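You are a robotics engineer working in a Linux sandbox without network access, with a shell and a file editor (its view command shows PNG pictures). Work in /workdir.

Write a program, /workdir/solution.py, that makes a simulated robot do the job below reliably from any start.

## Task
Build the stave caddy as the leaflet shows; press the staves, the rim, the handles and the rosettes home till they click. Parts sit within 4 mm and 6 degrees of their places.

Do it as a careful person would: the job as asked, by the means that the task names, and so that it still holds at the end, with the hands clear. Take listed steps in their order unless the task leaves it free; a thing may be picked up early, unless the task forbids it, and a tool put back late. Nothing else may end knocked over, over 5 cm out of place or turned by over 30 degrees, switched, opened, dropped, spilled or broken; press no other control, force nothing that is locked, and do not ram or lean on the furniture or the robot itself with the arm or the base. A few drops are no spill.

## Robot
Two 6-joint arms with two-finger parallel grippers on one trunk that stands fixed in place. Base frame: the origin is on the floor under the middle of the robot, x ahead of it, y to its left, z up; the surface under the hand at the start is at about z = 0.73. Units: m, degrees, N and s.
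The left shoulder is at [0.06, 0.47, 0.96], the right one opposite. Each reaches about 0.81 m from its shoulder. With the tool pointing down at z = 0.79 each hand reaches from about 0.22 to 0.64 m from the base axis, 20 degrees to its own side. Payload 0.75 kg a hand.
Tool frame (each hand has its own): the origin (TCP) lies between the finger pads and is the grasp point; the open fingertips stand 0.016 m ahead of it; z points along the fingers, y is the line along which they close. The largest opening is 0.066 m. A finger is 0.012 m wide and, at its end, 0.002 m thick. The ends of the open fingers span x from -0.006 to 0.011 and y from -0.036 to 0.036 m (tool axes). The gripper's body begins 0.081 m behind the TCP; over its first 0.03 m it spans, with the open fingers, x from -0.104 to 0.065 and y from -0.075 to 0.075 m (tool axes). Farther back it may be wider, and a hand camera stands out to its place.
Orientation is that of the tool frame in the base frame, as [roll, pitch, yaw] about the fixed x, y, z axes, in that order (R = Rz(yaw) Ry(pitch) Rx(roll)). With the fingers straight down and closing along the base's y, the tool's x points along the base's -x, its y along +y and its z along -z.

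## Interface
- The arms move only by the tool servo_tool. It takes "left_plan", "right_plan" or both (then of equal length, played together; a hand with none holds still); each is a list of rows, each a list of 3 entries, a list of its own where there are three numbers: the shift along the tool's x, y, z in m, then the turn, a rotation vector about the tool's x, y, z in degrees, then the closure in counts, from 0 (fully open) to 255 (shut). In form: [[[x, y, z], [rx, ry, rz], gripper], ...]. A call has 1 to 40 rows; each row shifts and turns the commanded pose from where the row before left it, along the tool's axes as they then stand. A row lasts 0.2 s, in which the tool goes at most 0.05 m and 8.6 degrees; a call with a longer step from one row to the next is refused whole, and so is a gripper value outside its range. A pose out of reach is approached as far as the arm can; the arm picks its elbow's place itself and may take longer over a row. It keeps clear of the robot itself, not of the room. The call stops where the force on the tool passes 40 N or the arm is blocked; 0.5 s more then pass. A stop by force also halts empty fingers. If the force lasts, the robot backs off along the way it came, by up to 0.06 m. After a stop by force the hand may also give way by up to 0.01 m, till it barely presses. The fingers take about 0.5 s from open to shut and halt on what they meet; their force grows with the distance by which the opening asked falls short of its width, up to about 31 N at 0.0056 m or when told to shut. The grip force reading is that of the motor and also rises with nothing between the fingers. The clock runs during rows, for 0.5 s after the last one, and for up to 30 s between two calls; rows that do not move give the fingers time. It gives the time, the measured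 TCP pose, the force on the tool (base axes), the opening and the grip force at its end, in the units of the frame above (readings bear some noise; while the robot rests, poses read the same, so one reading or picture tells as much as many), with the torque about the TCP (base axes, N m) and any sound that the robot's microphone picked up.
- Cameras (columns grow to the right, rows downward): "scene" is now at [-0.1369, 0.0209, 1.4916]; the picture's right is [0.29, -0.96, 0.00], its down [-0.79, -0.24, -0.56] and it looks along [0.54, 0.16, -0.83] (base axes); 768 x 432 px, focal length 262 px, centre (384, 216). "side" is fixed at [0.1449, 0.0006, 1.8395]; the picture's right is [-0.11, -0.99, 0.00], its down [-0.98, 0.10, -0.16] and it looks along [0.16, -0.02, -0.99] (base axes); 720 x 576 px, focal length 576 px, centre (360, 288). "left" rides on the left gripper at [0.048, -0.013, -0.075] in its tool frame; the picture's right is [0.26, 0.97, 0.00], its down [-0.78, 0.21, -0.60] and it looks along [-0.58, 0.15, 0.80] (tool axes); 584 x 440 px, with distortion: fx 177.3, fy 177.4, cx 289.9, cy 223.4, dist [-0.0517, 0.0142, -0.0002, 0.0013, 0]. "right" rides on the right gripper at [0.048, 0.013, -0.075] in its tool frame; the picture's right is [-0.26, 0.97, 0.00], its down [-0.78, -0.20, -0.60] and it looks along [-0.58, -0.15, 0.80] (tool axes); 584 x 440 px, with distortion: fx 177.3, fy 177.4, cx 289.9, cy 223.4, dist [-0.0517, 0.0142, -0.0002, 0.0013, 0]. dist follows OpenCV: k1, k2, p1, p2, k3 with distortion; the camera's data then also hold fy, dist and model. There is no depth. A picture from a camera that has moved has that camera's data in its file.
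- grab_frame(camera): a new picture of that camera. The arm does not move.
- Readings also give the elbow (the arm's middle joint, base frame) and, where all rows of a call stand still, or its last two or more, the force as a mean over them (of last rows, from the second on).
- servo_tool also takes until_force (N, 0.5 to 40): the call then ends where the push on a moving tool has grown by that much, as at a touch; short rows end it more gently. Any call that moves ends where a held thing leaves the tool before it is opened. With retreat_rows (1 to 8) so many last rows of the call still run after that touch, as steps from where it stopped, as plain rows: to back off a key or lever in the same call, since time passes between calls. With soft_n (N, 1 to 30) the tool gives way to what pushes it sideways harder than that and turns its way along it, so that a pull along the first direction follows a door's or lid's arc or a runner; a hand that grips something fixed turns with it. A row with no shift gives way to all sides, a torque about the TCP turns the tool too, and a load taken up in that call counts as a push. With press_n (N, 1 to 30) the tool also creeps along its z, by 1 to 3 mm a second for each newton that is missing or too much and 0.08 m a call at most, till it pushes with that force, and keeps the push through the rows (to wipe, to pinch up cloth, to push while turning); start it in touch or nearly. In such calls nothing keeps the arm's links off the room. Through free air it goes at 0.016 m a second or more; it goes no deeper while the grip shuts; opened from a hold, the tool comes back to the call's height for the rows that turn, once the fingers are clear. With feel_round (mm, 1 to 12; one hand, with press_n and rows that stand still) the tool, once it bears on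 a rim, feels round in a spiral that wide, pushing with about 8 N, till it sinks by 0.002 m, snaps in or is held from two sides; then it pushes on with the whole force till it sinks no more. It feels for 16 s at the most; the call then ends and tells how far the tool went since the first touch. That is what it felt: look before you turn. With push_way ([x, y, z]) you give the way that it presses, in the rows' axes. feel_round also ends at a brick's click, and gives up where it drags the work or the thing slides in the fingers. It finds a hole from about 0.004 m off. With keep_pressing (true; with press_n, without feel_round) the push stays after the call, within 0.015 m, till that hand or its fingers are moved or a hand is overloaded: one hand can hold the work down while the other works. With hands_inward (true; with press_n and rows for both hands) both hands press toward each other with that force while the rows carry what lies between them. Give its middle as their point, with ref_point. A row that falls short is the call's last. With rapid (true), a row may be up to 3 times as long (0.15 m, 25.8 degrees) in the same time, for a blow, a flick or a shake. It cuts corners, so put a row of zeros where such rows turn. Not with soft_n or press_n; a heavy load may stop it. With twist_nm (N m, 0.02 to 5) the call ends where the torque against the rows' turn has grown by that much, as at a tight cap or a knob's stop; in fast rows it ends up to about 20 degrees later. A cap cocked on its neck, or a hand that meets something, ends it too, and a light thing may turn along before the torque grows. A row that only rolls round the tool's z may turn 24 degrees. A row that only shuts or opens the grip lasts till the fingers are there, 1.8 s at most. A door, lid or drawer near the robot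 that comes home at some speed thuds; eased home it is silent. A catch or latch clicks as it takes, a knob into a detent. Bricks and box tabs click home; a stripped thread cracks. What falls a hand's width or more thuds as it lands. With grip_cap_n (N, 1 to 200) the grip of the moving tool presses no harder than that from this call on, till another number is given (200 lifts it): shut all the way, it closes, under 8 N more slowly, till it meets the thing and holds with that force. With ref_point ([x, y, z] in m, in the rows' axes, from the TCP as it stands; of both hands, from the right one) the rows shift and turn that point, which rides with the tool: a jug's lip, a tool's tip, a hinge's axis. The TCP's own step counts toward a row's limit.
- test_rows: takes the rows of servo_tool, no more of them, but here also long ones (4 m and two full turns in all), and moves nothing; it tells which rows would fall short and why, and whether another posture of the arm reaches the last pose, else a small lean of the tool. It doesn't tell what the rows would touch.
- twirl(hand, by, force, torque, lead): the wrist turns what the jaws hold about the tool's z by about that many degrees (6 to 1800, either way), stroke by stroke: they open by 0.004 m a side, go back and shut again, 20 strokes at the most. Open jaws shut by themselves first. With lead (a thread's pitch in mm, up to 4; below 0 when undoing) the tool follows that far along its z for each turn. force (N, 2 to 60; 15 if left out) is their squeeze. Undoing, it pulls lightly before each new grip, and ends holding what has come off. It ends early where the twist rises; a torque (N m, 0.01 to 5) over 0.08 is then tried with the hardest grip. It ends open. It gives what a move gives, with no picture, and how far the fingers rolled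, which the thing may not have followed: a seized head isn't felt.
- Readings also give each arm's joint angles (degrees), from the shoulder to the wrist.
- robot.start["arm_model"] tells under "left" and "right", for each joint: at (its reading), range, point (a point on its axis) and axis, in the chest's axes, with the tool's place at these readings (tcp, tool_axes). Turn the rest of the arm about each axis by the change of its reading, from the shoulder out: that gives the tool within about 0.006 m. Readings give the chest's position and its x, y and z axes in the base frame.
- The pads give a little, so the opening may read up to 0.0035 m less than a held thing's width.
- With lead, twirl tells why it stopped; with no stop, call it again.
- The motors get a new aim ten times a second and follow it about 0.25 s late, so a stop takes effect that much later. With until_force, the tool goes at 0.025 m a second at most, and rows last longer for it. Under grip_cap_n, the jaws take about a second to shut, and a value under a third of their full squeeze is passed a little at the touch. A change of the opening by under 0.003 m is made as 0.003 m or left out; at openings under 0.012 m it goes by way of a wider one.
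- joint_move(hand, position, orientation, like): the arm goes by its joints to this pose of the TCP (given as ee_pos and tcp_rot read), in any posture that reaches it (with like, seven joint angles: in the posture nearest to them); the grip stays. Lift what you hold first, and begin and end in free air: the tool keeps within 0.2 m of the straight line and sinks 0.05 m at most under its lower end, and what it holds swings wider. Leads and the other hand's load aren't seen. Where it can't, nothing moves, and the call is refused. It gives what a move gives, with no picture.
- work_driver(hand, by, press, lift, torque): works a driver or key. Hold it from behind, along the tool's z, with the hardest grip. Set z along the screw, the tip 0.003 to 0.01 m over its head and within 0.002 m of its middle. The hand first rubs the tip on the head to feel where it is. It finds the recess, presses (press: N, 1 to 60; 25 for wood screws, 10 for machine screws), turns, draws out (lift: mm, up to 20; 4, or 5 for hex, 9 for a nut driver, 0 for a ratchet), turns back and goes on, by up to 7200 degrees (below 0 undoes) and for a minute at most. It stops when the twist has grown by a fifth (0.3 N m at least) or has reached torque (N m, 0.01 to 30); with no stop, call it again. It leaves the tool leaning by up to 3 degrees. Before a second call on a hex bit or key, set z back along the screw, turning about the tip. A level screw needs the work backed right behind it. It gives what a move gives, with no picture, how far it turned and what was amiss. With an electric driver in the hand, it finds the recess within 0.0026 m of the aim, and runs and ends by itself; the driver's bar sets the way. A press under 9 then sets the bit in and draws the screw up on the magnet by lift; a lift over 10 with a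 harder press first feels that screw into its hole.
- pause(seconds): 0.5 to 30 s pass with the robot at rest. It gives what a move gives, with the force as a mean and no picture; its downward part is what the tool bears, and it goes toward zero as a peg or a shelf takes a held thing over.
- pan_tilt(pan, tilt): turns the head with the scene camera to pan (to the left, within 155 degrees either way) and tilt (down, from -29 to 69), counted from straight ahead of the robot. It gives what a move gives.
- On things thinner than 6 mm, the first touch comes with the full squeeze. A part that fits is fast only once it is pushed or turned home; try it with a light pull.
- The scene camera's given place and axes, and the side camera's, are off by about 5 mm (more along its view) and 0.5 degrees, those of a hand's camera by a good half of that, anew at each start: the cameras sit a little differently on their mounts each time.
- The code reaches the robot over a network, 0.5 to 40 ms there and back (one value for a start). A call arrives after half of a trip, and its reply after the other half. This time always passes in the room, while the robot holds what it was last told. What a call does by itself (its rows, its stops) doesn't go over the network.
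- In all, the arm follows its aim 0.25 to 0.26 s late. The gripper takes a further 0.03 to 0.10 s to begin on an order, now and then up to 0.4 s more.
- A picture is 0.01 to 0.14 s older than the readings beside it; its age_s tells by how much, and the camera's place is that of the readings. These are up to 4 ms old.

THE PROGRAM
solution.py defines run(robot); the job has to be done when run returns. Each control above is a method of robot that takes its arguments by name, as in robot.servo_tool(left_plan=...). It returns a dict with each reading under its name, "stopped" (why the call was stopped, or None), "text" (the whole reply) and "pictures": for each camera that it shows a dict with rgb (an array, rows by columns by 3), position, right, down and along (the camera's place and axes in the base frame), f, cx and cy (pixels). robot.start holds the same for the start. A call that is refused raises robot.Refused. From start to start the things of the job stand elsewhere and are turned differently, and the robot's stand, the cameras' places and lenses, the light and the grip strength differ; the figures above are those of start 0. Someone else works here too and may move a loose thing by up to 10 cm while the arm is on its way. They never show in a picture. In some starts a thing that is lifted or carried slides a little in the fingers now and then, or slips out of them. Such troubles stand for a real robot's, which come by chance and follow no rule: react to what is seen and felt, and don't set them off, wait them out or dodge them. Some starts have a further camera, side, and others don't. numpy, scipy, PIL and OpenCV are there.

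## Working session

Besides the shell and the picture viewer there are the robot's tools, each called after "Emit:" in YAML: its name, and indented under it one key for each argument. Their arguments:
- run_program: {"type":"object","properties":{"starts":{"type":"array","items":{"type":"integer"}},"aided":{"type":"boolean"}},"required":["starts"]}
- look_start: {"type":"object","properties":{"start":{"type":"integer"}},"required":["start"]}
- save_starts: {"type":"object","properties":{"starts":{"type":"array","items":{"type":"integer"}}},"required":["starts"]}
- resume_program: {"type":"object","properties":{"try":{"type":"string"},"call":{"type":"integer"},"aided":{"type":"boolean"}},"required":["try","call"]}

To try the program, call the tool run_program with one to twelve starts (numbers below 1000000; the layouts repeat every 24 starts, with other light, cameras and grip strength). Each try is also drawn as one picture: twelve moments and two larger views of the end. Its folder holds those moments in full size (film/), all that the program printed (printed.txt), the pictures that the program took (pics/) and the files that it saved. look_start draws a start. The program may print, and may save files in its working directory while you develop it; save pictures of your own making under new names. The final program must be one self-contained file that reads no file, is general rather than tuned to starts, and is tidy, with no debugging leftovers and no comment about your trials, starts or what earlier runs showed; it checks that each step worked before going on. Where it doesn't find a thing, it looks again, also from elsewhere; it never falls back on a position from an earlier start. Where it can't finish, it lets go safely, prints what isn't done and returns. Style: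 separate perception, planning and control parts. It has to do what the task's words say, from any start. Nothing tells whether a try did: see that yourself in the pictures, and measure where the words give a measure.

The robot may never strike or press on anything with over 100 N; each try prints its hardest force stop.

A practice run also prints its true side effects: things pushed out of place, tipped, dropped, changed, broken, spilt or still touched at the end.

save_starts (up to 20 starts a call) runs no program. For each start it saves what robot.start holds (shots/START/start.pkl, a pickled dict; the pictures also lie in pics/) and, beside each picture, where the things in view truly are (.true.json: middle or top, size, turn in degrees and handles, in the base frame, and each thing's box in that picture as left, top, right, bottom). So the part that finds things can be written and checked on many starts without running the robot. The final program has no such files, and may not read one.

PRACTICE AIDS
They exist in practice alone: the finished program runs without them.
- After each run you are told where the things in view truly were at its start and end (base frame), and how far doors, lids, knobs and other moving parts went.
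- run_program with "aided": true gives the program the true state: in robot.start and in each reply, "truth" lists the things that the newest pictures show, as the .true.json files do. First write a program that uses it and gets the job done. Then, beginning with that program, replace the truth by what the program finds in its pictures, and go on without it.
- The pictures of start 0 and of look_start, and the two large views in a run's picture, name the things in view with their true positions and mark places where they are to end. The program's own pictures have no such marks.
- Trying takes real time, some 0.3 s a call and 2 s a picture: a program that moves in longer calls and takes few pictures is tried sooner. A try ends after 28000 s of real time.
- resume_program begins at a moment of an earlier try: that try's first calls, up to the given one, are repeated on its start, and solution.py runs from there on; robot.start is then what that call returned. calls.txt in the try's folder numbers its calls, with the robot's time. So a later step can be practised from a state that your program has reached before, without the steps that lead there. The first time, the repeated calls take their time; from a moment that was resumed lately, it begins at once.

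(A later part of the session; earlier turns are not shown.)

```bash
cd /workdir/dev; cat src/20_view.py src/41_table.py src/42_staves.py src/44_bands.py
```

```text
# ======================================================================================
# Perception: pictures
# ======================================================================================

class View:
    """A picture with its lens and the pose of its camera."""

    def __init__(self, picture, camera=None, joints=None, width=None):
        self.rgb = np.asarray(picture["rgb"], np.float32)
        self.focal = np.array([picture["f"], picture.get("fy", picture["f"])], float)
        self.centre = np.array([picture["cx"], picture["cy"]], float)
        self.dist = np.array(picture.get("dist", np.zeros(5)), float)
        if camera is None:
            axes = np.column_stack([picture["right"], picture["down"], picture["along"]])
            camera = pose(picture["position"], Rotation.from_matrix(axes).as_matrix())
        self.camera, self.joints, self.width = camera, joints, width
        self.free = np.ones(self.rgb.shape[:2], np.float32)
        self.cache = {}

    @property
    def eye(self):
        return self.camera[:3, 3]

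    def project(self, points, camera=None):
        camera = self.camera if camera is None else camera
        p = (np.asarray(points) - camera[:3, 3]) @ camera[:3, :3]
        depth = np.maximum(p[..., 2], 1e-4)
        x, y = p[..., 0] / depth, p[..., 1] / depth
        k1, k2, p1, p2, _ = self.dist
        r2 = np.minimum(x * x + y * y, 6.0)
        k = 1 + k1 * r2 + k2 * r2 * r2
        u = x * k + 2 * p1 * x * y + p2 * (r2 + 2 * x * x)
        v = y * k + p1 * (r2 + 2 * y * y) + 2 * p2 * x * y
        return np.stack([u, v], -1) * self.focal + self.centre

    def rays(self, pixels):
        matrix = np.array([[self.focal[0], 0, self.centre[0]], [0, self.focal[1], self.centre[1]], [0, 0, 1]])
        pixels = np.asarray(pixels, float)
        flat = cv2.undistortPoints(pixels.reshape(-1, 1, 2), matrix, self.dist)[:, 0]
        rays = unit(np.column_stack([flat, np.ones(len(flat))])) @ self.camera[:3, :3].T
        return rays.reshape(pixels.shape[:-1] + (3,))

    def on_level(self, pixels, z):
        """The points at height z that these pixels show."""
        rays = self.rays(pixels)
        return self.eye + rays * ((z - self.eye[2]) / np.minimum(rays[..., 2], -1e-3))[..., None]

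    def read(self, pixels, image=None):
        """Values of the picture, or of another layer of it, between the pixels; zero outside."""
        pixels = np.asarray(pixels)
        count = pixels.size // 2
        flat = np.zeros((-(-count // 1024) * 1024, 2), np.float32)
        flat[:count] = np.clip(pixels.reshape(-1, 2), -1e4, 1e4)
        image = self.rgb if image is None else image
        values = cv2.remap(image, flat.reshape(-1, 1024, 2), None, cv2.INTER_LINEAR)
        return values.reshape((-1,) + image.shape[2:])[:count].reshape(pixels.shape[:-1] + image.shape[2:])

    def shows(self, points):
        """Which points lie in the picture and clear of the fingers."""
        return self.read(self.project(points), self.free) > 0.99

    def hide(self, corners, camera=None):
        """Marks what a convex body with these corners hides; its part behind the lens is cut off."""
        camera = self.camera if camera is None else camera
        depth = (corners - camera[:3, 3]) @ camera[:3, 2] - 2 * MM
        cuts = [corners[a] + (corners[b] - corners[a]) * depth[a] / (depth[a] - depth[b])
                for a in np.flatnonzero(depth > 0) for b in np.flatnonzero(depth <= 0)]
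        if depth.max() > 0:
            pixels = self.project(np.vstack([corners[depth > 0], *cuts]), camera)
            cv2.fillConvexPoly(self.free, cv2.convexHull(np.round(pixels).astype(np.int32)), 0)

    def shrunk(self, factor):
        """A coarser copy of the view, in which the grain of a near thing no longer shows."""
        view = copy.copy(self)
        view.rgb, view.free = (cv2.resize(layer, None, fx=1 / factor, fy=1 / factor, interpolation=cv2.INTER_AREA)
                               for layer in (self.rgb, self.free))
        view.focal, view.centre, view.cache = self.focal / factor, (self.centre + 0.5) / factor - 0.5, {}
        return view

    def riding_with(self, other):
        """A copy of the view for looking at what is held: nothing is hidden, and its camera is where the other's is."""
        view = copy.copy(self)
        view.free, view.camera = np.ones_like(self.free), other.camera
        return view

    def behind(self, bodies):
        """A copy of the view in which these convex bodies hide what lies behind them."""
        view = copy.copy(self)
        view.free = self.free.copy()
        for corners in bodies:
            view.hide(corners)
        return view


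def gauss_newton(residuals, start, rounds=6, step=1e-3):
    """Least squares for small, well-scaled problems."""
    x = np.array(start, float)
    for _ in range(rounds):
        r = residuals(x)
        jacobian = np.column_stack([(residuals(x + step * e) - r) / step for e in np.eye(len(x))])
        change = np.linalg.lstsq(jacobian, -r, rcond=None)[0]
        x += change
        if np.abs(change).max() < 2e-3:
            break
    return x


def soften(errors, scale):
    """Errors in units of scale, with the large ones made to count little."""
    e = errors / scale
    return np.sign(e) * 2 * np.sqrt(np.log1p(e * e / 4))


# ======================================================================================
# Perception: the hand's own fingers
# ======================================================================================

# Outline edges of the finger on the tool's +y side, from its inner face (mm), the side on
# which the background lies, and the number of points to check on each.
FINGER_EDGES = [((9.36, 5.30, 9.38), (16.54, 20.48, -26.12), 1, 12),
                ((2.68, 0.08, 16.89), (-2.10, 0.08, 16.43), -1, 5),
                ((-5.12, 0.93, 7.83), (-23.49, 6.00, -43.57), -1, 14)]
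FINGER_HULLS = [[(7.5, 0, 18), (7.5, 3, 18), (-6, 0, 18), (-6, 3, 18), (18, 23, -28), (18, 4, -28),
                 (-30, 6, -58), (-30, 30, -58)],
                [(19, 4, -28), (19, 24, -28), (25, 6, -37), (25, 28, -37), (27, 6, -48), (27, 30, -48),
                 (-30, 6, -58), (-30, 45, -58), (25, 6, -68), (25, 45, -68)]]
MOUNT_SPREAD = np.array([3.0, 3.0, 3.0, 0.3, 0.3, 0.3])


def finger_outline(view, mount, shifts=np.zeros(3)):
    """Pixels on the outline of both fingers, and the normals that point to the background."""
    pixels, normals = [], []
    for side in (-1, 1):
        for a, b, outward, count in FINGER_EDGES:
            points = (np.linspace(a, b, count) * MM + [0, view.width / 2, 0]) * [1, side, 1]
            u = view.project(points - shifts[..., None, :], mount)
            t = unit(np.gradient(u, axis=-2))
            pixels.append(u)
            normals.append(t[..., ::-1] * [1, -1] * outward * side)
    return np.concatenate(pixels, -2), np.concatenate(normals, -2)


def mask_fingers(view, mount):
    """Marks what the fingers and the gripper's body hide."""
    for side, hull in itertools.product((-1, 1), FINGER_HULLS):
        view.hide((np.array(hull) * MM + [0, view.width / 2, 0]) * [1, side, 1], mount)
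    view.free[345:] = 0
    view.free = cv2.erode(view.free, np.ones((3, 3), np.uint8))


def mask_platform(view):
    """Marks what the robot's platform hides, which stands out over the table."""
    rows, columns = view.free.shape
    pixels = np.dstack(np.meshgrid(np.arange(1.5, columns, 4), np.arange(1.5, rows, 4)))
    clear = np.min([view.on_level(pixels, min(z, view.eye[2]))[..., 0] for z in PLATFORM_FACE], 0) > PLATFORM_EDGE + 0.011
    view.free *= cv2.resize(np.float32(clear), (columns, rows), interpolation=cv2.INTER_NEAREST)


def sight_fingers(chain, views):
    """The mount error that the open fingers show, and their measured outline."""
    view = views[0]
    light = np.mean([v.rgb.max(2) for v in views], axis=0)
    shifts = np.array(list(itertools.product(range(-11, 12), repeat=3)), float)
    u, n = finger_outline(view, chain.nominal_mount, shifts * MM)
    outside = np.minimum(view.read(u + 1.5 * n, light), view.read(u + 5 * n, light))
    scores = np.clip(outside - view.read(u - 1.5 * n, light), -60, 90).sum(1)
    fits = []
    for _ in range(4):
        best = shifts[scores.argmax()]
        scores[np.linalg.norm(shifts - best, axis=1) < 4] = -np.inf
        error = np.r_[best, 0, 0, 0]
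        for reach in (2.5, 1.5, 1.0):
            outline = trace_fingers(view, chain.mount(error), light, reach)
            error = gauss_newton(lambda e: np.r_[finger_errors(chain, outline, e), e / MOUNT_SPREAD], error, 3)
        close = np.abs(finger_errors(chain, outline, error)) < 1.5
        fits.append((outline[2][close].sum(), error, outline))
    return max(fits, key=lambda f: f[0])[1:]


def trace_fingers(view, mount, light, reach):
    """The dark-to-light edges next to the expected outline, and a weight for each."""
    u, n = finger_outline(view, mount)
    steps = np.arange(-reach - 2, reach + 2.01, 0.25)
    profiles = view.read(u[:, None] + n[:, None] * steps[:, None], light)
    first = (profiles[:, 12:-4] - profiles[:, 4:-12]).argmax(1)
    windows = np.array([p[k:k + 17] for p, k in zip(profiles, first)])
    low, high = windows[:, :2].mean(1), windows[:, -2:].mean(1)
    share = np.clip((high[:, None] - windows) / np.maximum(high - low, 1)[:, None], 0, 1)
    edge = u + n * (steps[first] + 0.25 * (share.sum(1) - 0.5))[:, None]
    return view, edge, np.clip((high - low - 25) / 40, 0, 1)


def finger_errors(chain, outline, mount_error):
    view, edge, weight = outline
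    u, n = finger_outline(view, chain.mount(mount_error))
    return soften(((edge - u) * n).sum(1), 0.25) * weight



# ======================================================================================
# Perception: the table
# ======================================================================================

def mosaic(chart, views):
    """The middle colour of each cell of a chart over the views that show it; black if none does."""
    layers = np.array([np.where(view.shows(chart.points)[..., None], chart.of(view), np.nan) for view in views])
    layers[0][np.isnan(layers).all(0)] = 0
    return np.nanmedian(layers, 0).astype(np.float32)


def sight_room(views, base):
    """Points of the table about the base, and how far each is from the nearest edge of anything else."""
    chart = Chart((0.42, base[1, 3]), 0.27, TABLE, 2 * MM)
    smooth = cv2.GaussianBlur(np.log(mosaic(chart, views) + 25), (0, 0), 1.0)
    slope = np.hypot(cv2.Sobel(smooth, cv2.CV_32F, 1, 0), cv2.Sobel(smooth, cv2.CV_32F, 0, 1)).max(2) / 8
    local = apply(inverse(base), chart.points)
    edges = (slope > 0.035) & (box_distance(local[..., 0], local[..., 1], *BASE_HALF) > 0.02)
    labels, _ = ndimage.label(edges, np.ones((3, 3)))
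    edges &= np.bincount(labels.ravel())[labels] > 120
    return chart.points, ndimage.distance_transform_edt(~edges) * chart.cell


# ======================================================================================
# Perception: the parts
# ======================================================================================

RACKED = (TRAY + RACK_HEIGHT + 4 * MM, TRAY + STAVE_LENGTH - STAVE_TAPER)


def find_rack(views, middle):
    """The pose of the stave rack, by its two rows of staves, and how clearly each stave shows."""
    chart = Chart(middle, 0.24, 0.0, 1.6 * MM)
    layer = np.concatenate([standing_score(views, rows, *RACKED) for rows in np.array_split(chart.points, 6)])
    layer = cv2.dilate(layer.astype(np.float32), np.ones((3, 3)))

    def paint(x, y):
        return (np.hypot(x[..., None] - RACK_PLACES[:, 0], y[..., None] - RACK_PLACES[:, 1]) < 1.6 * MM).any(-1)

    def score(trials):
        return standing_score(views, laid_out(trials, RACK_PLACES), *RACKED).mean(1)

    guesses = chart.matches(layer, paint, 0.11, np.arange(-45, 45.1, 1.5), 4, 0.006)
    best = max((climb(score, guess[:3], (MM, MM, 0.6), 4) for guess in guesses), key=lambda fit: fit[1])[0]
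    rack = flat_pose(*best[:2], TRAY, best[2])
    return rack, standing_score(views, apply(rack, RACK_PLACES), *RACKED)


def stave_outline(eye, feet, tops, bare, with_foot=False):
    """Points and tangents of staves as seen from the eye: the sides, from the share bare of their
    length up, then the top face and, if wanted, the near half of the foot."""
    feet, tops = np.asarray(feet)[..., None, :], np.asarray(tops)[..., None, :]
    axis = unit(tops - feet)
    side = unit(np.cross(axis, tops - eye))
    front = np.cross(axis, side)
    centres = feet + np.linspace(bare, 0.95, 6)[:, None] * (tops - feet)
    points = [centres + STAVE_RADIUS * side, centres - STAVE_RADIUS * side]
    tangents = [np.broadcast_to(axis, centres.shape)] * 2
    arcs = [(tops, STAVE_END_RADIUS, np.arange(0, 360, 36))]
    if with_foot:
        arcs.append((feet + STAVE_TAPER * axis, STAVE_RADIUS, np.linspace(-50, 50, 8)))
    for centre, radius, angles in arcs:
        cos, sin = np.cos(np.radians(angles))[:, None], np.sin(np.radians(angles))[:, None]
        points.append(centre + radius * (cos * front + sin * side))
        tangents.append(cos * side - sin * front)
    return np.concatenate(points, -2), np.concatenate(tangents, -2)


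def fit_stave(views, ends, grid, spread, bare, with_foot=False):
    """The foot and the top of a stave whose ends(parameters) are nearly known, and the fit's support."""
    def outline(parameters, eye):
        return stave_outline(eye, *ends(parameters), bare, with_foot)

    trials = np.array(list(itertools.product(*grid)), float)
    scores = np.mean([edge_strength(view, *outline(trials, view.eye))[0].mean(1) for view in views], 0)
    scores -= 0.01 * (soften(trials / spread, 1) ** 2).sum(1)
    parameters, marks = fit_outline(views, outline, spread, trials[scores.argmax()], reaches=(2.0, 1.5))
    return *ends(parameters), support(marks)


def sight_loose_stave(view, foot):
    """Foot, top and support of a stave that stands in the hole with this foot, and may lean."""
    def ends(shift):
        lean = shift @ np.eye(3)[:2] * MM
        return foot + 0 * lean, foot + STAVE_LENGTH * unit(lean + STAVE_LENGTH * UP)

    return fit_stave([view], ends, [np.arange(-14, 14.1, 0.75)] * 2, (8, 8), 0.2)


def sight_held_stave(views, tool, stave):
    """The pose of the stave in the fingers, which may have swung in them or slid, and its support."""
    foot, top = apply(stave, [(0, 0, 0), STAVE_LENGTH * UP])
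    across = tool[:3, 1]
    along = unit(np.cross(across, UP))

    def ends(p):
        upper = top + p[..., 2:] @ np.array([along, across]) * MM
        lower = foot + p[..., :2] @ np.array([along, across]) * MM
        return upper + STAVE_LENGTH * unit(lower - upper), upper

    views = [view.riding_with(views[-1]) for view in views]
    grid = [np.arange(-26, 26.1, 1), np.arange(-4, 4.1, 1), np.arange(-9, 9.1, 1), [0]]
    foot, top, backing = fit_stave(views, ends, grid, (6, 1.5, 2, 0.5), 0.06, with_foot=True)
    return pose(foot, turn_onto(stave[:3, 2], top - foot) @ stave[:3, :3]), backing


def ring_line(half_x, half_y, radius, step):
    """Points and tangents along a rectangle with rounded corners."""
    points, tangents = [], []
    for angle, (out, along) in zip((0, 90, 180, 270), itertools.cycle([(half_x, half_y), (half_y, half_x)])):
        straight = np.linspace(radius - along, along - radius, int(2 * along / step))
        points += [out * heading(angle) + s * heading(angle + 90) for s in straight]
        points.append((out - radius) * heading(angle) + (along - radius) * heading(angle + 90) + radius * heading(angle + 45))
        tangents += [heading(angle + 90)] * len(straight) + [heading(angle + 135)]
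    return np.array(points), np.array(tangents)


BAND_LINE = ring_line(*BAND_HALF, BAND_CORNER, 3.5 * MM)


def band_wall(places, eye):
    """Middle points and tangents of a band's wall, and the offsets to its outline as seen from the eye."""
    axes, origins = np.swapaxes(places[..., :3, :3], -1, -2), places[..., None, :3, 3]
    centres, tangents, up = (BAND_LINE[0] + BAND_HEIGHT / 2 * UP) @ axes + origins, BAND_LINE[1] @ axes, axes[..., 2:, :]
    side = unit(np.cross(tangents, centres - eye))
    return centres, tangents, 3 * MM * side + 5.2 * MM * np.sign((side * up).sum(-1, keepdims=True)) * up


def band_outline(place, eye):
    """Points and tangents of both outlines of a band's wall."""
    centres, tangents, offsets = band_wall(place, eye)
    return np.vstack([centres + offsets, centres - offsets]), np.vstack([tangents, tangents])


def band_relief(view, places):
    """How clearly the wall of a band at each of these poses stands out from both its sides (0 to 1)."""
    if "relief" not in view.cache:
        light = cv2.GaussianBlur(np.log(view.rgb + 25), (0, 0), 0.8)
        grey = light.mean(2, keepdims=True)
        view.cache["relief"] = np.dstack([0.6 * grey + 1.5 * (light - grey), 0.5 * roughness(view)]).astype(np.float32)
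    centres, tangents, offsets = band_wall(places, view.eye)
    beyond = offsets + 3 * MM * unit(np.cross(tangents, np.cross(offsets, tangents)))
    pixels = view.project(np.array([centres + beyond, centres - beyond, centres + 0.55 * offsets, centres - 0.55 * offsets]))
    looks = view.read(pixels, view.cache["relief"])
    looks = ndimage.uniform_filter1d(looks, 3, axis=-2, mode="wrap")
    contrast = np.linalg.norm(looks[:2, None] - looks[2:], axis=-1).min((0, 1))
    shown = (view.read(pixels, view.free) > 0.99).all(0)
    return (shown * contrast / (contrast + 0.15)).sum(-1) / np.maximum(shown.sum(-1), 0.5 * shown.shape[-1])


def roughness(view):
    """How busy the picture is about each pixel, from 0 to 1."""
    if "rough" not in view.cache:
        light = cv2.GaussianBlur(np.log(view.rgb + 25), (0, 0), 0.8)
        slope = np.hypot(cv2.Sobel(light, cv2.CV_32F, 1, 0), cv2.Sobel(light, cv2.CV_32F, 0, 1)).mean(2) / 8
        view.cache["rough"] = cv2.GaussianBlur(slope / (slope + 0.04), (0, 0), 1.0)
    return view.cache["rough"]


def band_guesses(view, middle, half, z):
    """Poses of rings that are as large as a band and rougher than what is about them."""
    chart = Chart(middle, half, z + 0.6 * BAND_HEIGHT, 2 * MM)
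    shown = view.shows(chart.points)
    if not shown.any():
        return []
    layer = chart.of(view, roughness(view))
    layer = shown * (layer - np.median(layer[shown]))

    def paint(x, y):
        beyond = box_distance(x, y, *BAND_HALF, BAND_CORNER)
        wall, inside, outside = np.abs(beyond) < 4 * MM, np.abs(beyond + 20 * MM) < 6 * MM, np.abs(beyond - 16 * MM) < 4 * MM
        return wall / wall.sum() - 0.7 * inside / inside.sum() - 0.3 * outside / outside.sum()

    found = chart.matches(layer, paint, 0.1, np.arange(0, 180, 4), 6, 0.06)
    return [flat_pose(x, y, z, yaw) for x, y, yaw, score in found if score > 0.16]


def fit_band(views, place):
    """The pose of a band that lies flat, from a guess, and how well its outline and relief bear it out."""
    def relief(trials):
        places = np.array([moved(place, trial) for trial in trials])
        return np.mean([band_relief(view, places) for view in views], 0)

    start, best = climb(relief, np.zeros(3), (4, 4, 2.5), 3)
    change, marks = fit_outline(views, lambda c, eye: band_outline(moved(place, start + c), eye), (2, 2, 1.5), reaches=(3, 2, 1.5))
    return moved(place, start + change), (support(marks) + best) / 2


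def band_contrast(view, places):
    """How clearly the colour changes across the outline of a band at each of these poses (0 to 1)."""
    if "hue" not in view.cache:
        light = cv2.GaussianBlur(np.log(view.rgb + 25), (0, 0), 1.0)
        view.cache["hue"] = 4 * light - 3.7 * light.mean(2, keepdims=True)
    centres, tangents, offsets = band_wall(places, view.eye)
    across = 1.5 * MM * unit(np.cross(tangents, np.cross(offsets, tangents)))
    pixels = view.project(centres + np.multiply.outer([1, -1], [offsets - across, offsets + across]))
    hues, shown = view.read(pixels, view.cache["hue"]), (view.read(pixels, view.free) > 0.99).all(1)
    changes = ndimage.uniform_filter1d((hues[:, 0] - hues[:, 1]) * shown[..., None], 5, axis=-2, mode="wrap")
    contrast = np.linalg.norm(changes, axis=-1)
    return (contrast / (contrast + 0.15) * shown).sum((0, -1)) / np.maximum(shown.sum((0, -1)), 0.6 * shown.shape[-1])


def about_wall(roll):
    """The turn about the gripped wall, in a band's frame, that raises the opposite wall."""
    pivot = np.array([0, BAND_HALF[1], BAND_HEIGHT / 2])
    return pose(pivot, spin(0, -roll)) @ pose(-pivot)


def sight_held_band(views, tools, load):
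    """The pose in the tool frame of a band that may have slid, swung or drooped in the fingers, and its contrast."""
    def slid(trial):
        return nudged(np.eye(4), (trial[0], 0, trial[1], 0, trial[2], 0)) @ load @ about_wall(-trial[3])

    def score(trials):
        loads = np.diag([1, 0.985, 1, 1]) @ np.array([slid(trial) for trial in trials])
        contrast = np.mean([band_contrast(view, tool @ loads) for view, tool in zip(views, tools)], 0)
        return contrast - 0.008 * (soften(trials / (5, 1.5, 2, 3), 1) ** 2).sum(1)

    trials = np.array(list(itertools.product(np.arange(-9.6, 9.7, 1.6), (-3, 0, 3, 6), range(-15, 16, 3), (0, 4, 8, 12))))
    best, contrast = climb(score, trials[score(trials).argmax()], (1, 2, 2, 1.5))
    note("held band", best, contrast)
    return slid(best), contrast


def band_tint(view, places, colour):
    """The share of the visible top of a band, at each of these poses, that has this colour."""
    if colour not in view.cache:
        red, green, blue = np.moveaxis(cv2.GaussianBlur(view.rgb + 10, (0, 0), 1), -1, 0)
        brown = (red > 1.5 * blue) & (red * blue < 1.17 * green ** 2)
        colours = np.select([brown, red + blue - 2 * green > 21, green < 120], ["brown", "pink", "black"], "cream")
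        view.cache[colour] = np.float32(colours == colour)
    pixels = view.project(band_wall(places, view.eye)[0] + 5.5 * MM * places[..., None, :3, 2])
    shown = view.read(pixels, view.free) > 0.99
    return (view.read(pixels, view.cache[colour]) * shown).sum(-1) / np.maximum(shown.sum(-1), 0.35 * shown.shape[-1])


def sight_placed_band(views, base, layer):
    """The pose of a band that has been let go over the staves, on its layer or caught by their tops; None if it is not there."""
    def poses(trials):
        middles = np.array([pose(trial[:3] * MM, spin(1, trial[4]) @ spin(0, trial[3])) for trial in trials])
        return base @ middles @ pose(-BAND_HEIGHT / 2 * UP)

    def score(trials):
        return np.concatenate([np.mean([band_contrast(view, places) * band_tint(view, places, BANDS[layer]) for view in views], 0)
                               for places in np.array_split(poses(trials), len(trials) // 1000 + 1)])

    middle = (layer + 0.5) * BAND_HEIGHT / MM
    seated = np.array(list(itertools.product(range(-2, 3), range(-2, 3), middle + np.array([-2, 0, 2]), [0], [0])))
    caught = np.array(list(itertools.product(range(-9, 10, 3), range(-12, 13, 3), (88, 92, 96), range(-40, 41, 8), range(-21, 22, 7))), float)
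    caught[:, 2] -= np.abs(np.sin(np.radians(caught[:, 3:]))) @ BAND_HALF[::-1] / MM
    caught = caught[caught[:, 2] > middle + 4]
    scores = score(seated)
    best, likeness = max((seated[scores.argmax()], scores.max() + 0.03),
                         climb(score, caught[score(caught).argmax()], (1.5, 1.5, 2, 3, 3), 4), key=lambda fit: fit[1])
    note("band on", best, likeness, scores.max())
    return poses([best])[0] if likeness > 0.45 else None


def find_bands(view, middle, half, z):
    """The poses of the bands that the view seems to show at height z, by colour."""
    found = {}
    for place, backing in sorted((fit_band([view], guess) for guess in band_guesses(view, middle, half, z)), key=lambda fit: -fit[1]):
        for colour in BANDS:
            if backing > 0.47 and band_tint(view, place, colour) > 0.6:
                found.setdefault(colour, place)
    return found
```

```bash
cd /workdir/dev; cat src/40_edges.py src/47_handle.py src/48_caddy.py; cat e30.py; cat devlog.py
```

```text
# ======================================================================================
# Perception: outlines
# ======================================================================================

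def edge_strength(view, points, tangents):
    """How clearly an edge runs through each point along its tangent (-1 to 1), and whether it shows."""
    if "edges" not in view.cache:
        fine = cv2.resize(np.log(view.rgb + 25), None, fx=2, fy=2, interpolation=cv2.INTER_CUBIC)
        fine = cv2.GaussianBlur(fine, (0, 0), 0.9)
        gx, gy = cv2.Sobel(fine, cv2.CV_32F, 1, 0) / 4, cv2.Sobel(fine, cv2.CV_32F, 0, 1) / 4
        view.cache["edges"] = np.dstack([(gx * gx).mean(2), (gx * gy).mean(2), (gy * gy).mean(2)])
    pixels = view.project(points)
    tx, ty = np.moveaxis(unit(view.project(points + tangents * MM) - pixels), -1, 0)
    xx, xy, yy = np.moveaxis(view.read(2 * pixels + 0.5, view.cache["edges"]), -1, 0)
    along = np.sqrt(np.maximum(xx * tx * tx + 2 * xy * tx * ty + yy * ty * ty, 0))
    across = np.sqrt(np.maximum(xx + yy - along * along, 0))
    shown = view.read(pixels, view.free) > 0.99
    return shown * (across - along) / (across + 0.06), shown


def cord_edges(view, centres, tangents, radius, flat=None):
    """Edge strengths on both sides of a round cord, or of one drawn out by the vector flat."""
    side = unit(np.cross(tangents, centres - view.eye))
    offset = radius * side
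    if flat is not None:
        offset = offset + np.sign((side * flat).sum(-1, keepdims=True)) * flat
    return edge_strength(view, np.stack([centres + offset, centres - offset]), tangents)


def rod_score(views, feet, tops, count=8):
    """How clearly the views show both sides of staves that run from these feet to these tops."""
    shares = np.linspace(0, 1, count)[:, None]
    centres = feet[..., None, :] + shares * (tops - feet)[..., None, :]
    total, weight = 0.0, 0.0
    for view in views:
        strength, shown = cord_edges(view, centres, unit(tops - feet)[..., None, :], STAVE_RADIUS)
        sides = strength.sum(-1)
        total = total + 0.5 * sides.mean(0) + 0.5 * sides.min(0)
        weight = weight + shown.sum(-1).mean(0)
    return total / np.maximum(weight, 0.7 * count)


def standing_score(views, places, low, high):
    """rod_score for upright staves, between two heights."""
    flat = np.asarray(places)[..., :3] * [1, 1, 0]
    return rod_score(views, flat + low * UP, flat + high * UP)


def climb(score, start, steps, rounds=5):
    """Searches ever finer grids about the best parameters so far; returns them and their score."""
    best, steps = np.array(start, float), np.array(steps, float)
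    reach = range(-2, 3) if len(best) <= 3 else range(-1, 2)
    grid = np.array(list(itertools.product(reach, repeat=len(best))))
    for _ in range(rounds):
        trials = best + grid * steps
        scores = score(trials)
        best, steps = trials[scores.argmax()], steps * (0.5 if len(best) <= 3 else 0.7)
    return best, scores.max()


def laid_out(trials, points, shift=True):
    """A model's points (or, without shift, its directions) for each trial of x, y and yaw."""
    turned = (points[:, 0] + 1j * points[:, 1]) * np.exp(1j * np.radians(trials[:, 2:3]))
    if shift:
        turned = turned + trials[:, :1] + 1j * trials[:, 1:2]
    return np.stack([turned.real, turned.imag, np.broadcast_to(points[:, 2], turned.shape)], -1)


def trial_of(place):
    return np.array([place[0, 3], place[1, 3], yaw_of(place)])


class Chart:
    """A grid on a level plane, for looking at the table from straight above."""

    def __init__(self, middle, half, z, cell):
        self.cell = cell
        steps = np.arange(-round(half / cell), round(half / cell) + 1) * cell
        self.points = np.stack(np.broadcast_arrays(middle[0] + steps[None, :], middle[1] + steps[:, None], z), -1)

    def of(self, view, layer=None):
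        return view.read(view.project(self.points), layer)

    def stencil(self, paint, half, yaw):
        """A small chart of a model, turned by yaw; paint gives its value at a model's x and y."""
        steps = np.arange(-round(half / self.cell), round(half / self.cell) + 1) * self.cell
        local = (steps[None, :] + 1j * steps[:, None]) * np.exp(-1j * np.radians(yaw))
        return paint(local.real, local.imag).astype(np.float32)

    def matches(self, layer, paint, half, yaws, count, apart):
        """The best places (x, y, yaw, score) of a stencil on a layer, no two closer than apart."""
        layer = layer.astype(np.float32)
        maps = np.array([cv2.filter2D(layer, -1, self.stencil(paint, half, yaw), borderType=cv2.BORDER_CONSTANT)
                         for yaw in yaws])
        best, which, found = maps.max(0), maps.argmax(0), []
        for _ in range(count):
            cell = np.unravel_index(best.argmax(), best.shape)
            found.append((*self.points[cell][:2], yaws[which[cell]], best[cell]))
            best[np.linalg.norm(self.points - self.points[cell], axis=2) < apart] = -np.inf
        return found


def box_distance(x, y, half_x, half_y, radius=0.0):
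    """Distance beyond the outline of a rectangle with rounded corners; negative inside."""
    dx, dy = np.abs(x) - half_x + radius, np.abs(y) - half_y + radius
    return np.hypot(np.maximum(dx, 0), np.maximum(dy, 0)) + np.minimum(np.maximum(dx, dy), 0) - radius


def trace(view, points, tangents, image, reach):
    """The edges next to an outline: their pixels, normals and weights; NaN weighs what is hidden."""
    pixels = view.project(points)
    normals = unit(view.project(points + tangents * MM) - pixels)[:, ::-1] * [1, -1]
    steps = np.arange(-reach - 1.25, reach + 1.26, 0.25)
    profiles = view.read(pixels[:, None] + normals[:, None] * steps[:, None], image).reshape(len(points), len(steps), -1)
    slopes, steps = np.sqrt(np.mean((profiles[:, 8:] - profiles[:, :-8]) ** 2, axis=2)), steps[4:-4]
    peaks = (slopes[:, 1:-1] >= slopes[:, :-2]) & (slopes[:, 1:-1] >= slopes[:, 2:])
    ranks = peaks * slopes[:, 1:-1] * np.exp(-(steps[1:-1] / reach) ** 2)
    best, rows = ranks.argmax(1) + 1, np.arange(len(points))
    before, top, after = (slopes[rows, best + k] for k in (-1, 0, 1))
    offsets = steps[best] + 0.125 * np.clip((after - before) / np.maximum(2 * top - before - after, 1e-6), -1, 1)
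    weights = (ranks.max(1) > 0) * np.clip((top - 5) / 15, 0, 1)
    shown = view.read(pixels, view.free) > 0.99
    return pixels + normals * offsets[:, None], normals, np.where(shown, weights, np.nan)


def fit_outline(views, outline, spread, start=None, layer=None, reaches=(3.0, 2.0, 1.5)):
    """Fits a model to the edges in some views.

    outline(parameters, eye) gives the model's points and tangents; each parameter is expected
    within its spread of zero. Returns the parameters, and for each view and point how well an
    edge bears it out (0 to 1; NaN where it is hidden).
    """
    spread = np.array(spread, float)
    x = np.zeros(len(spread)) if start is None else start / spread
    images = [view.rgb if layer is None else layer(view) for view in views]

    def misses(x):
        return np.array([((view.project(outline(x * spread, view.eye)[0]) - edge) * normal).sum(1)
                         for view, (edge, normal, _) in zip(views, traces)])

    for reach in reaches:
        traces = [trace(view, *outline(x * spread, view.eye), image, reach) for view, image in zip(views, images)]
        weights = np.array([t[2] for t in traces])
        x = gauss_newton(lambda x: np.r_[(soften(misses(x), 0.15 * reach) * np.nan_to_num(weights)).ravel(),
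                                         soften(x, 1.0)], x, 3)
    return x * spread, weights * (np.abs(misses(x)) < 0.8)


def support(marks, least=0.3):
    """The share of an outline's visible points that edges bear out; less if too few are visible."""
    return np.nansum(marks) / max(np.isfinite(marks).sum(), least * np.size(marks))


def circles(centres, radius, count=10):
    """Points and tangents of level circles."""
    angles = 2 * np.pi * np.arange(count) / count
    out = np.column_stack([np.cos(angles), np.sin(angles), np.zeros(count)])
    points = np.reshape(centres, (-1, 1, 3)) + radius * out
    return points.reshape(-1, 3), np.tile(np.cross(UP, out), (len(points), 1))


def box_sides(half_x, half_y, inset, count):
    """Points along a rectangle's four sides, short of its corners, and their outward normals."""
    points, normals = [], []
    for angle, (out, along) in zip((0, 90, 180, 270), itertools.cycle([(half_x, half_y), (half_y, half_x)])):
        points += [out * heading(angle) + s * heading(angle + 90) for s in np.linspace(inset - along, along - inset, count)]
        normals += [heading(angle)] * count
    return np.array(points), np.array(normals)


ANY_LEVEL = (10, 10, 10, 10)


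def moved(place, change):
    """A level pose shifted along the base's x and y (mm), turned and, with a fourth number, raised."""
    shift = np.array([change[0], change[1], sum(change[3:])]) * MM
    return flat_pose(*place[:3, 3] + shift, yaw_of(place) + change[2])


def fit_load(view, tool, load, outline, reaches=(3, 2, 1.5)):
    """The pose in the tool frame of a part that may have slid or swung in the fingers, and its support.

    outline(pose, eye) gives the part's points and tangents.
    """
    def moved_outline(change, eye):
        return outline(nudged(tool, change) @ load, eye)

    trials = np.array([(x, 0, z, 0, swing, 0) for x in range(-8, 9, 2) for z in range(-4, 11, 2) for swing in range(-16, 17, 2)])
    points, tangents = np.swapaxes([moved_outline(trial, view.eye) for trial in trials], 0, 1)
    starts = [np.zeros(6), trials[edge_strength(view, points, tangents)[0].mean(1).argmax()]]
    fits = [fit_outline([view], moved_outline, (3, 1, 3, 3, 5, 2), start, reaches=reaches) for start in starts]
    change, marks = max(fits, key=lambda fit: support(fit[1]))
    note("load", change, [support(f[1]) for f in fits])
    return nudged(np.eye(4), change) @ load, support(marks)


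def handle_outline(place, eye):
    """Points and tangents of a handle's outer outline, as seen from the eye."""
    corners = apply(place, HANDLE_CORNERS)
    bars = np.roll(corners, -1, 0) - corners
    rays = unit(corners - eye)
    facing = np.sign((eye - place[:3, 3]) @ place[:3, 1])
    sides = facing * unit(np.cross(bars, rays))
    straight = (corners + HANDLE_RADIUS * sides)[:, None] + np.linspace(0.05, 0.95, 12)[:, None] * bars[:, None]
    before = np.roll(sides, 1, 0)
    onward = facing * np.cross(rays, before)
    bends = np.arccos(np.clip((before * sides).sum(1), -1, 1))[:, None, None] * np.linspace(0.2, 0.8, 4)[:, None]
    outward = np.cos(bends) * before[:, None] + np.sin(bends) * onward[:, None]
    points = np.concatenate([straight, corners[:, None] + HANDLE_RADIUS * outward], 1)
    tangents = np.concatenate([np.broadcast_to(unit(bars)[:, None], straight.shape), np.cross(rays[:, None], outward)], 1)
    return points.reshape(-1, 3), tangents.reshape(-1, 3)


def sight_held_handle(views, tool, load):
    """The pose in the tool frame of the handle in the fingers; the last view was taken at this tool pose."""
    views = [view.riding_with(views[-1]) for view in views]
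    change, marks = fit_outline(views, lambda c, eye: handle_outline(tool @ nudged(load, c), eye), (3, 0.5, 1.5, 0.5, 0.7, 0.5),
                                reaches=(5, 3, 2, 1.5))
    note("held handle", change, support(marks))
    return nudged(load, change * [1, 0, 1, 0, 1, 0])


def handle_shows(view, place):
    """The share of a handle's top that the view shows grey and wrapped."""
    top = apply(place, np.linspace(*HANDLE_CORNERS[1:3], 24))
    pixels = view.project(top[view.shows(top)])
    if len(pixels) < 8:
        return 0.0
    red, _, blue = view.read(pixels).T
    return np.mean((view.read(pixels, roughness(view)) > 0.4) & (blue > 0.68 * red))


def redness(view):
    if "red" not in view.cache:
        view.cache["red"] = np.log(view.rgb + 10) @ np.float32([100, -170, 70])
    return view.cache["red"]


def yarn_colours(view):
    return np.log(view.rgb + 10) @ np.float32([[150, 0], [-200, 60], [50, 0]])


def heart_outline(place):
    points, tangents = circles(HEART_TOP * UP, HEART_RADIUS, 24)
    return apply(place, points), tangents @ place[:3, :3].T


def rosette_likeness(view, middle, places):
    """How well rosettes at these poses explain the red and the cream about a point (1 at best)."""
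    points = Chart(middle, 0.03, middle[2], 1.25 * MM).points
    points = points[view.shows(points)]
    if not len(points):
        return np.zeros(len(places))
    pixels = view.project(points)
    red, blue = view.read(pixels, redness(view)), view.read(pixels)[:, 2] + 10
    plain, full = np.percentile(red, (40, 97))
    red = np.clip(2 * (red - plain) / max(full - plain, 30) - 0.4, 0, 1)
    cream = np.clip(2 * blue / np.average(blue, weights=red + 1e-3) - 2.4, 0, 1) * (1 - red)
    eyes, rays = (view.eye - places[:, None, :3, 3]) @ places[:, :3, :3], (points - view.eye) @ places[:, :3, :3]
    depths = []
    for height, radius, half in ROSETTE_BALLS:
        eye, ray = (eyes - height * UP) / (radius, radius, half), rays / (radius, radius, half)
        nearest = -(eye * ray).sum(-1) / (ray * ray).sum(-1)
        inside = (1 - ((eye + nearest[..., None] * ray) ** 2).sum(-1)) / (ray * ray).sum(-1)
        depths.append(np.where(inside > 0, nearest - np.sqrt(np.abs(inside)), np.inf))
    petals, heart, _ = (depths == np.min(depths, 0)) & np.isfinite(depths)
    return (petals @ (2 * red - 1) + heart @ (2 * cream - 1)) / (red.sum() + heart.sum(1) + 30)


def fit_rosette(views, place, rise=0.1):
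    """The pose of a rosette that stands or has tipped over, from a guess, and its likeness.

    rise is how far (mm) it may be from the guessed height.
    """
    middle = apply(place, ROSETTE_FACE * UP)

    def likeness(places):
        return np.mean([rosette_likeness(view, middle, np.array(places)) for view in views], 0)

    def lying(x, y, way, tilt=ROSETTE_TIPPED):
        turn = spin(2, way) @ spin(1, tilt)
        return pose((*middle[:2] + np.array([x, y]) * MM - ROSETTE_FACE * turn[:2, 2], place[2, 3]), turn)

    shift, marks = fit_outline(views, lambda shift, eye: heart_outline(shifted(lying(0, 0, 0, 0), shift * MM)), (3, 3, rise),
                               layer=redness, reaches=(4, 3, 2))
    standing = shifted(lying(0, 0, 0, 0), shift * MM)
    trials = list(itertools.product(range(-8, 9, 4), range(-8, 9, 4), range(0, 360, 45)))
    start = trials[likeness([lying(*trial) for trial in trials]).argmax()]
    best, score = climb(lambda trials: likeness([lying(*trial) for trial in trials]), start, (1.5, 1.5, 12), 3)
    return max((standing, (likeness([standing])[0] + support(marks)) / 2), (lying(*best), score), key=lambda fit: fit[1])


def find_rosettes(view, middle, half, z):
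    """Poses at which the view seems to show rosettes whose pins end at height z."""
    chart = Chart(middle, half, z + ROSETTE_FACE, 1.5 * MM)
    layer = view.shows(chart.points) * np.clip(chart.of(view, redness(view)), 0, 70)

    def paint(x, y):
        r = np.hypot(x, y) / ROSETTE_RADIUS
        petals, around = (r > 0.3) & (r < 0.9), (r > 1.2) & (r < 1.6)
        return petals / petals.sum() - around / around.sum()

    guesses = [pose((x, y, z)) for x, y, _, score in chart.matches(layer, paint, 0.025, [0], 4, 0.025) if score > 14]
    fits = [fit_rosette([view], guess) for guess in guesses]
    return [place for place, likeness in fits if likeness > 0.36]


PETAL_MIDDLES = np.array([spin(2, turn) @ PETAL_MIDDLE for turn in range(0, 360, 60) for _ in range(9)])
PETAL_NORMALS = np.array([heading(turn + along) for turn in range(0, 360, 60) for along in range(-80, 81, 20)])


def rosette_outline(place, swell):
    """Points and tangents of a rosette's petals and heart; blur makes the red seem to swell."""
    heart, around = circles(HEART_TOP * UP, HEART_RADIUS - swell, 24)
    points = np.vstack([PETAL_MIDDLES + (PETAL_RADIUS + swell) * PETAL_NORMALS, heart])
    return apply(place, points), np.vstack([np.cross(UP, PETAL_NORMALS), around]) @ place[:3, :3].T


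def sight_held_rosette(view, tool, load):
    """The pose in the tool frame of a rosette that may have slid or tipped in the fingers, and the fit's support.

    Its distance and its tilt show less clearly than its slide, and count less.
    """
    view, middle = view.riding_with(view), apply(load, ROSETTE_FACE * UP)
    sight = unit(middle - apply(inverse(tool), view.eye))
    squashed = tool @ np.diag([1, min(view.width / 0.029, 1), 1, 1])

    def slid(change):
        shift = (np.array([change[0], change[1], 0]) + change[2] * sight) * MM
        return pose(middle + shift, from_rotvec([change[3], change[4], 0])) @ pose(-middle) @ load @ flat_pose(0, 0, 0, change[5])

    def outline(change, eye):
        return rosette_outline(squashed @ slid(change), change[6] * MM)

    trials = np.array([(x, 0, 0, 0, pitch, turn, 0) for x in range(-8, 9, 2) for pitch in (-10, 0, 10) for turn in range(-30, 30, 6)])
    scores = [edge_strength(view, *outline(trial, view.eye))[0].mean() for trial in trials]
    fits = [fit_outline([view], outline, (4, 0.5, 1.5, 5, 8, 100, 0.3), start, yarn_colours) for start in trials[np.argsort(scores)[-3:]]]
    change, marks = max(fits, key=lambda fit: support(fit[1]))
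    note("held rosette", change, support(marks), view.width)
    return slid(change * [1, 1, 0.7, 0.7, 0.7, 1, 1]), support(marks)


def fit_board(view, place, holes, radius, depth, standing, bare):
    """The pose of a drilled board's top, from a guess, by its free holes and by the staves in the others,
    of which the share bare is hidden from below.

    Returns the pose, the fit's support, and the support for each hole or its stave.
    """
    def outline(change, eye):
        mouths = apply(moved(place, change), holes)
        staves = stave_outline(eye, mouths - depth * UP, mouths + (STAVE_LENGTH - depth) * UP, bare)
        rings = circles(mouths, radius, 22)
        return [np.where(standing[:, None, None], stave, ring.reshape(stave.shape)).reshape(-1, 3)
                for stave, ring in zip(staves, rings)]

    points, tangents = outline(np.zeros(3), view.eye)
    trials = np.array(list(itertools.product(np.arange(-9, 9.1, 1.5), np.arange(-9, 9.1, 1.5), (-2, 0, 2), [0])))
    placed = laid_out(trials[:, :3] * [MM, MM, 1] + [*place[:2, 3], 0], points - place[:3, 3] * [1, 1, 0])
    starts = [np.zeros(4), trials[edge_strength(view, placed, tangents)[0].mean(1).argmax()]]
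    spread = (10, 10, 10, 2 if standing.all() else 0.01)
    change, marks = max((fit_outline([view], outline, spread, start) for start in starts), key=lambda fit: support(fit[1]))
    return moved(place, change), support(marks), np.array([support(each) for each in marks.reshape(len(holes), -1)])


def fit_caddy(view, place, standing, layers):
    """fit_board for the base, with these staves standing and so many bands about them."""
    bare = max(0.3, (HOLE_DEPTH + layers * BAND_HEIGHT + 2 * MM) / STAVE_LENGTH)
    if not standing.all():
        view = view.behind([apply(place, PAD_BODY)])
    return fit_board(view, place, STAVE_HOLES, HOLE_RADIUS, HOLE_DEPTH, standing, bare)


def fit_rack(view, place, racked):
    """fit_board for the stave rack, whose pose is that of its underside."""
    top, backing, each = fit_board(view, shifted(place, RACK_HEIGHT * UP), RACK_PLACES, RACK_HOLE_RADIUS, RACK_HEIGHT, racked, 0.3)
    return shifted(top, -RACK_HEIGHT * UP), backing, each
_sits = Job.band_sits
def band_sits(self, arm):
    r = _sits(self, arm)
    on = [t for t in things("band") if np.linalg.norm(t["centre"][:2] - self.places["base"][:2, 3]) < 0.04]
    if on or Spy.truth:
        good = len(on) == self.layers + 1 and all(t["tilt"] < 4 for t in on) and max(t["centre"][2] for t in on) < self.layer_height(1)
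        log("TRUTH", r, good, [(t["centre"], t["yaw"], t["tilt"]) for t in on[-1:]] if not good else "")
        if not good and len(on) > self.layers: checkpoint(self, "hung")
    return r
Job.band_sits = band_sits
_ck = checkpoint
def checkpoint(job, tag):
    if tag != "low": _ck(job, tag)
_back = Job.back_off
def back_off(self, arm):
    _back(self, arm); checkpoint(self, "trouble")
Job.back_off = back_off
_lay = Job.lay_pad
def lay_pad(self): checkpoint(self, "centred"); _lay(self); checkpoint(self, "pad")
Job.lay_pad = lay_pad
_rim = Job.fit_on_rim
def fit_on_rim(self): _rim(self); checkpoint(self, "rim")
Job.fit_on_rim = fit_on_rim
def lying(): return [(t["centre"], t["yaw"], t["tilt"]) for t in things("stave") if t["centre"][2] < 0.78 or t["tilt"] > 5]
_seek = Job.seek_stave
def seek_stave(self):
    checkpoint(self, "seek")
    try: return _seek(self)
    finally:
        b = things("base"); log("TRUTH lying", lying(), "offset", b and self.places["base"][:2, 3] - b[0]["centre"][:2])
Job.seek_stave = seek_stave
run = guarded(run)

# ---------------- development harness (not part of the final program) ----------------
import pickle, time, os, traceback
np.set_printoptions(suppress=True, linewidth=200, precision=2)
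LOG = open("log.txt", "w")
REC = dict(calls=[], views=[], notes=[])
def log(*a):
    print("[%d]" % Spy.n, *a, file=LOG); LOG.flush()
class Spy:
    n = 0
    truth = {}
    def __init__(self, robot):
        self.r = robot; self.start = robot.start; self.Refused = robot.Refused
        Spy.truth = robot.start.get("truth"); Spy.last_truth = Spy.truth
    def __getattr__(self, name):
        def call(**kw):
            r = getattr(self.r, name)(**kw); Spy.n += 1
            if r.get("truth") and name == "grab_frame": Spy.last_truth = r["truth"]
            REC["calls"].append((Spy.n, name, {k: v for k, v in kw.items() if not k.endswith("_plan")}, {k: v for k, v in r.items() if k not in ("pictures",)}))
            extra = [l for l in r.get("text", "").split("\n") if l and not l.startswith(("left_", "right_", "time_s", "chest", "head pan", "right joints", "left joints", "stops so far")) and l.strip()]
            if name != "grab_frame" and extra: log("   >>", " | ".join(extra)[:300])
            return r
        return call
_look, _send = Arm.look, Arm.send
def look(self, *a, **k):
    v = _look(self, *a, **k); v.n = Spy.n; v.truth = Spy.last_truth
    REC["views"].append(dict(n=Spy.n, hand=self.name, joints=v.joints, width=v.width, camera=v.camera, offsets=self.chain.offsets.copy(), mount=self.chain.mount_error.copy(), truth=Spy.last_truth))
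    return v
def send(self, aims, *a, **k):
    try: _send(self, aims, *a, **k)
    finally: REC["notes"].append(("send", Spy.n, self.name, np.array(aims), self.aim.copy(), self.joints.copy(), self.goal.copy(), self.trail.copy(), self.trails.copy(), None, self.force.copy(), self.width))
Arm.look, Arm.send = look, send
def save_rec(): pickle.dump(REC, open("rec.pkl", "wb"))
def things(name, truth=None): return [t for t in (truth or Spy.last_truth or []) if name in t["name"]]

def checkpoint(job, tag):
    log("checkpoint", tag)
    if tag != "ready": job = copy.copy(job); job.table_views = []; job.records = []; job.outlines = {}
    class P(pickle.Pickler):
        def persistent_id(self, o): return "robot" if isinstance(o, Spy) else None
        def reducer_override(self, o):
            if isinstance(o, View): return (View.__new__, (View,), {k: ({} if k == "cache" else v.astype(np.uint8) if k in ("rgb", "free") else v) for k, v in o.__dict__.items()})
            return NotImplemented
    import sys, types
    m = sys.modules.setdefault(__name__, types.ModuleType(__name__)); m.__dict__.update({k: v for k, v in globals().items() if isinstance(v, type)})
    with open("ck_%d.pkl" % Spy.n, "wb") as f: P(f).dump(job)
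def restore(robot, path):
    class U(pickle.Unpickler):
        def persistent_load(self, i): return robot
        def find_class(self, m, n): return globals()[n] if n in globals() and isinstance(globals()[n], type) and not m.startswith(("numpy", "scipy")) else super().find_class(m, n)
    Spy.n = int(path.split("_")[-1][:-4])
    job = U(open(path, "rb")).load()
    for _, v in getattr(job, "table_views", []): v.rgb, v.free = v.rgb.astype(np.float32), v.free.astype(np.float32)
    fresh = Job(robot)
    for o, f in ((job, fresh), (job.left, fresh.left), (job.right, fresh.right)):
        for k, v in f.__dict__.items(): o.__dict__.setdefault(k, v)
    return job

def state(a, tag=""):
    T = a.tool; r = a.reply
    log(tag, "p", T[:3, 3] * 1000, "err", (T - a.target)[:3, 3] * 1000, "F", a.force, "w", round(a.width * 1000, 1), "side", a.side_push[:2])
def observe(arm, c, d=0.2, z=0.83):
    out = bearing(c - arm.chain.shoulder)
    for lean in range(70, 0, -3):
        T = pose(np.array([c[0], c[1], z]) - d * heading(out), hand_down(out, lean))
        if arm.chain.margin(T) > 0: break
    log("observer lean", lean)
    arm.move(shifted(T, [0, 0, 0.05]), T)
def guarded(f):
    def run(robot):
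        robot = Spy(robot)
        try: f(robot)
        except SystemError: log('END')
        except Exception:
            log(traceback.format_exc()); print(traceback.format_exc()[-120:])
        finally: save_rec()
    return run
def note(*w): log(*[round(float(x), 3) if isinstance(x, (float, np.floating)) else np.array(x) if isinstance(x, list) else x for x in w])
```

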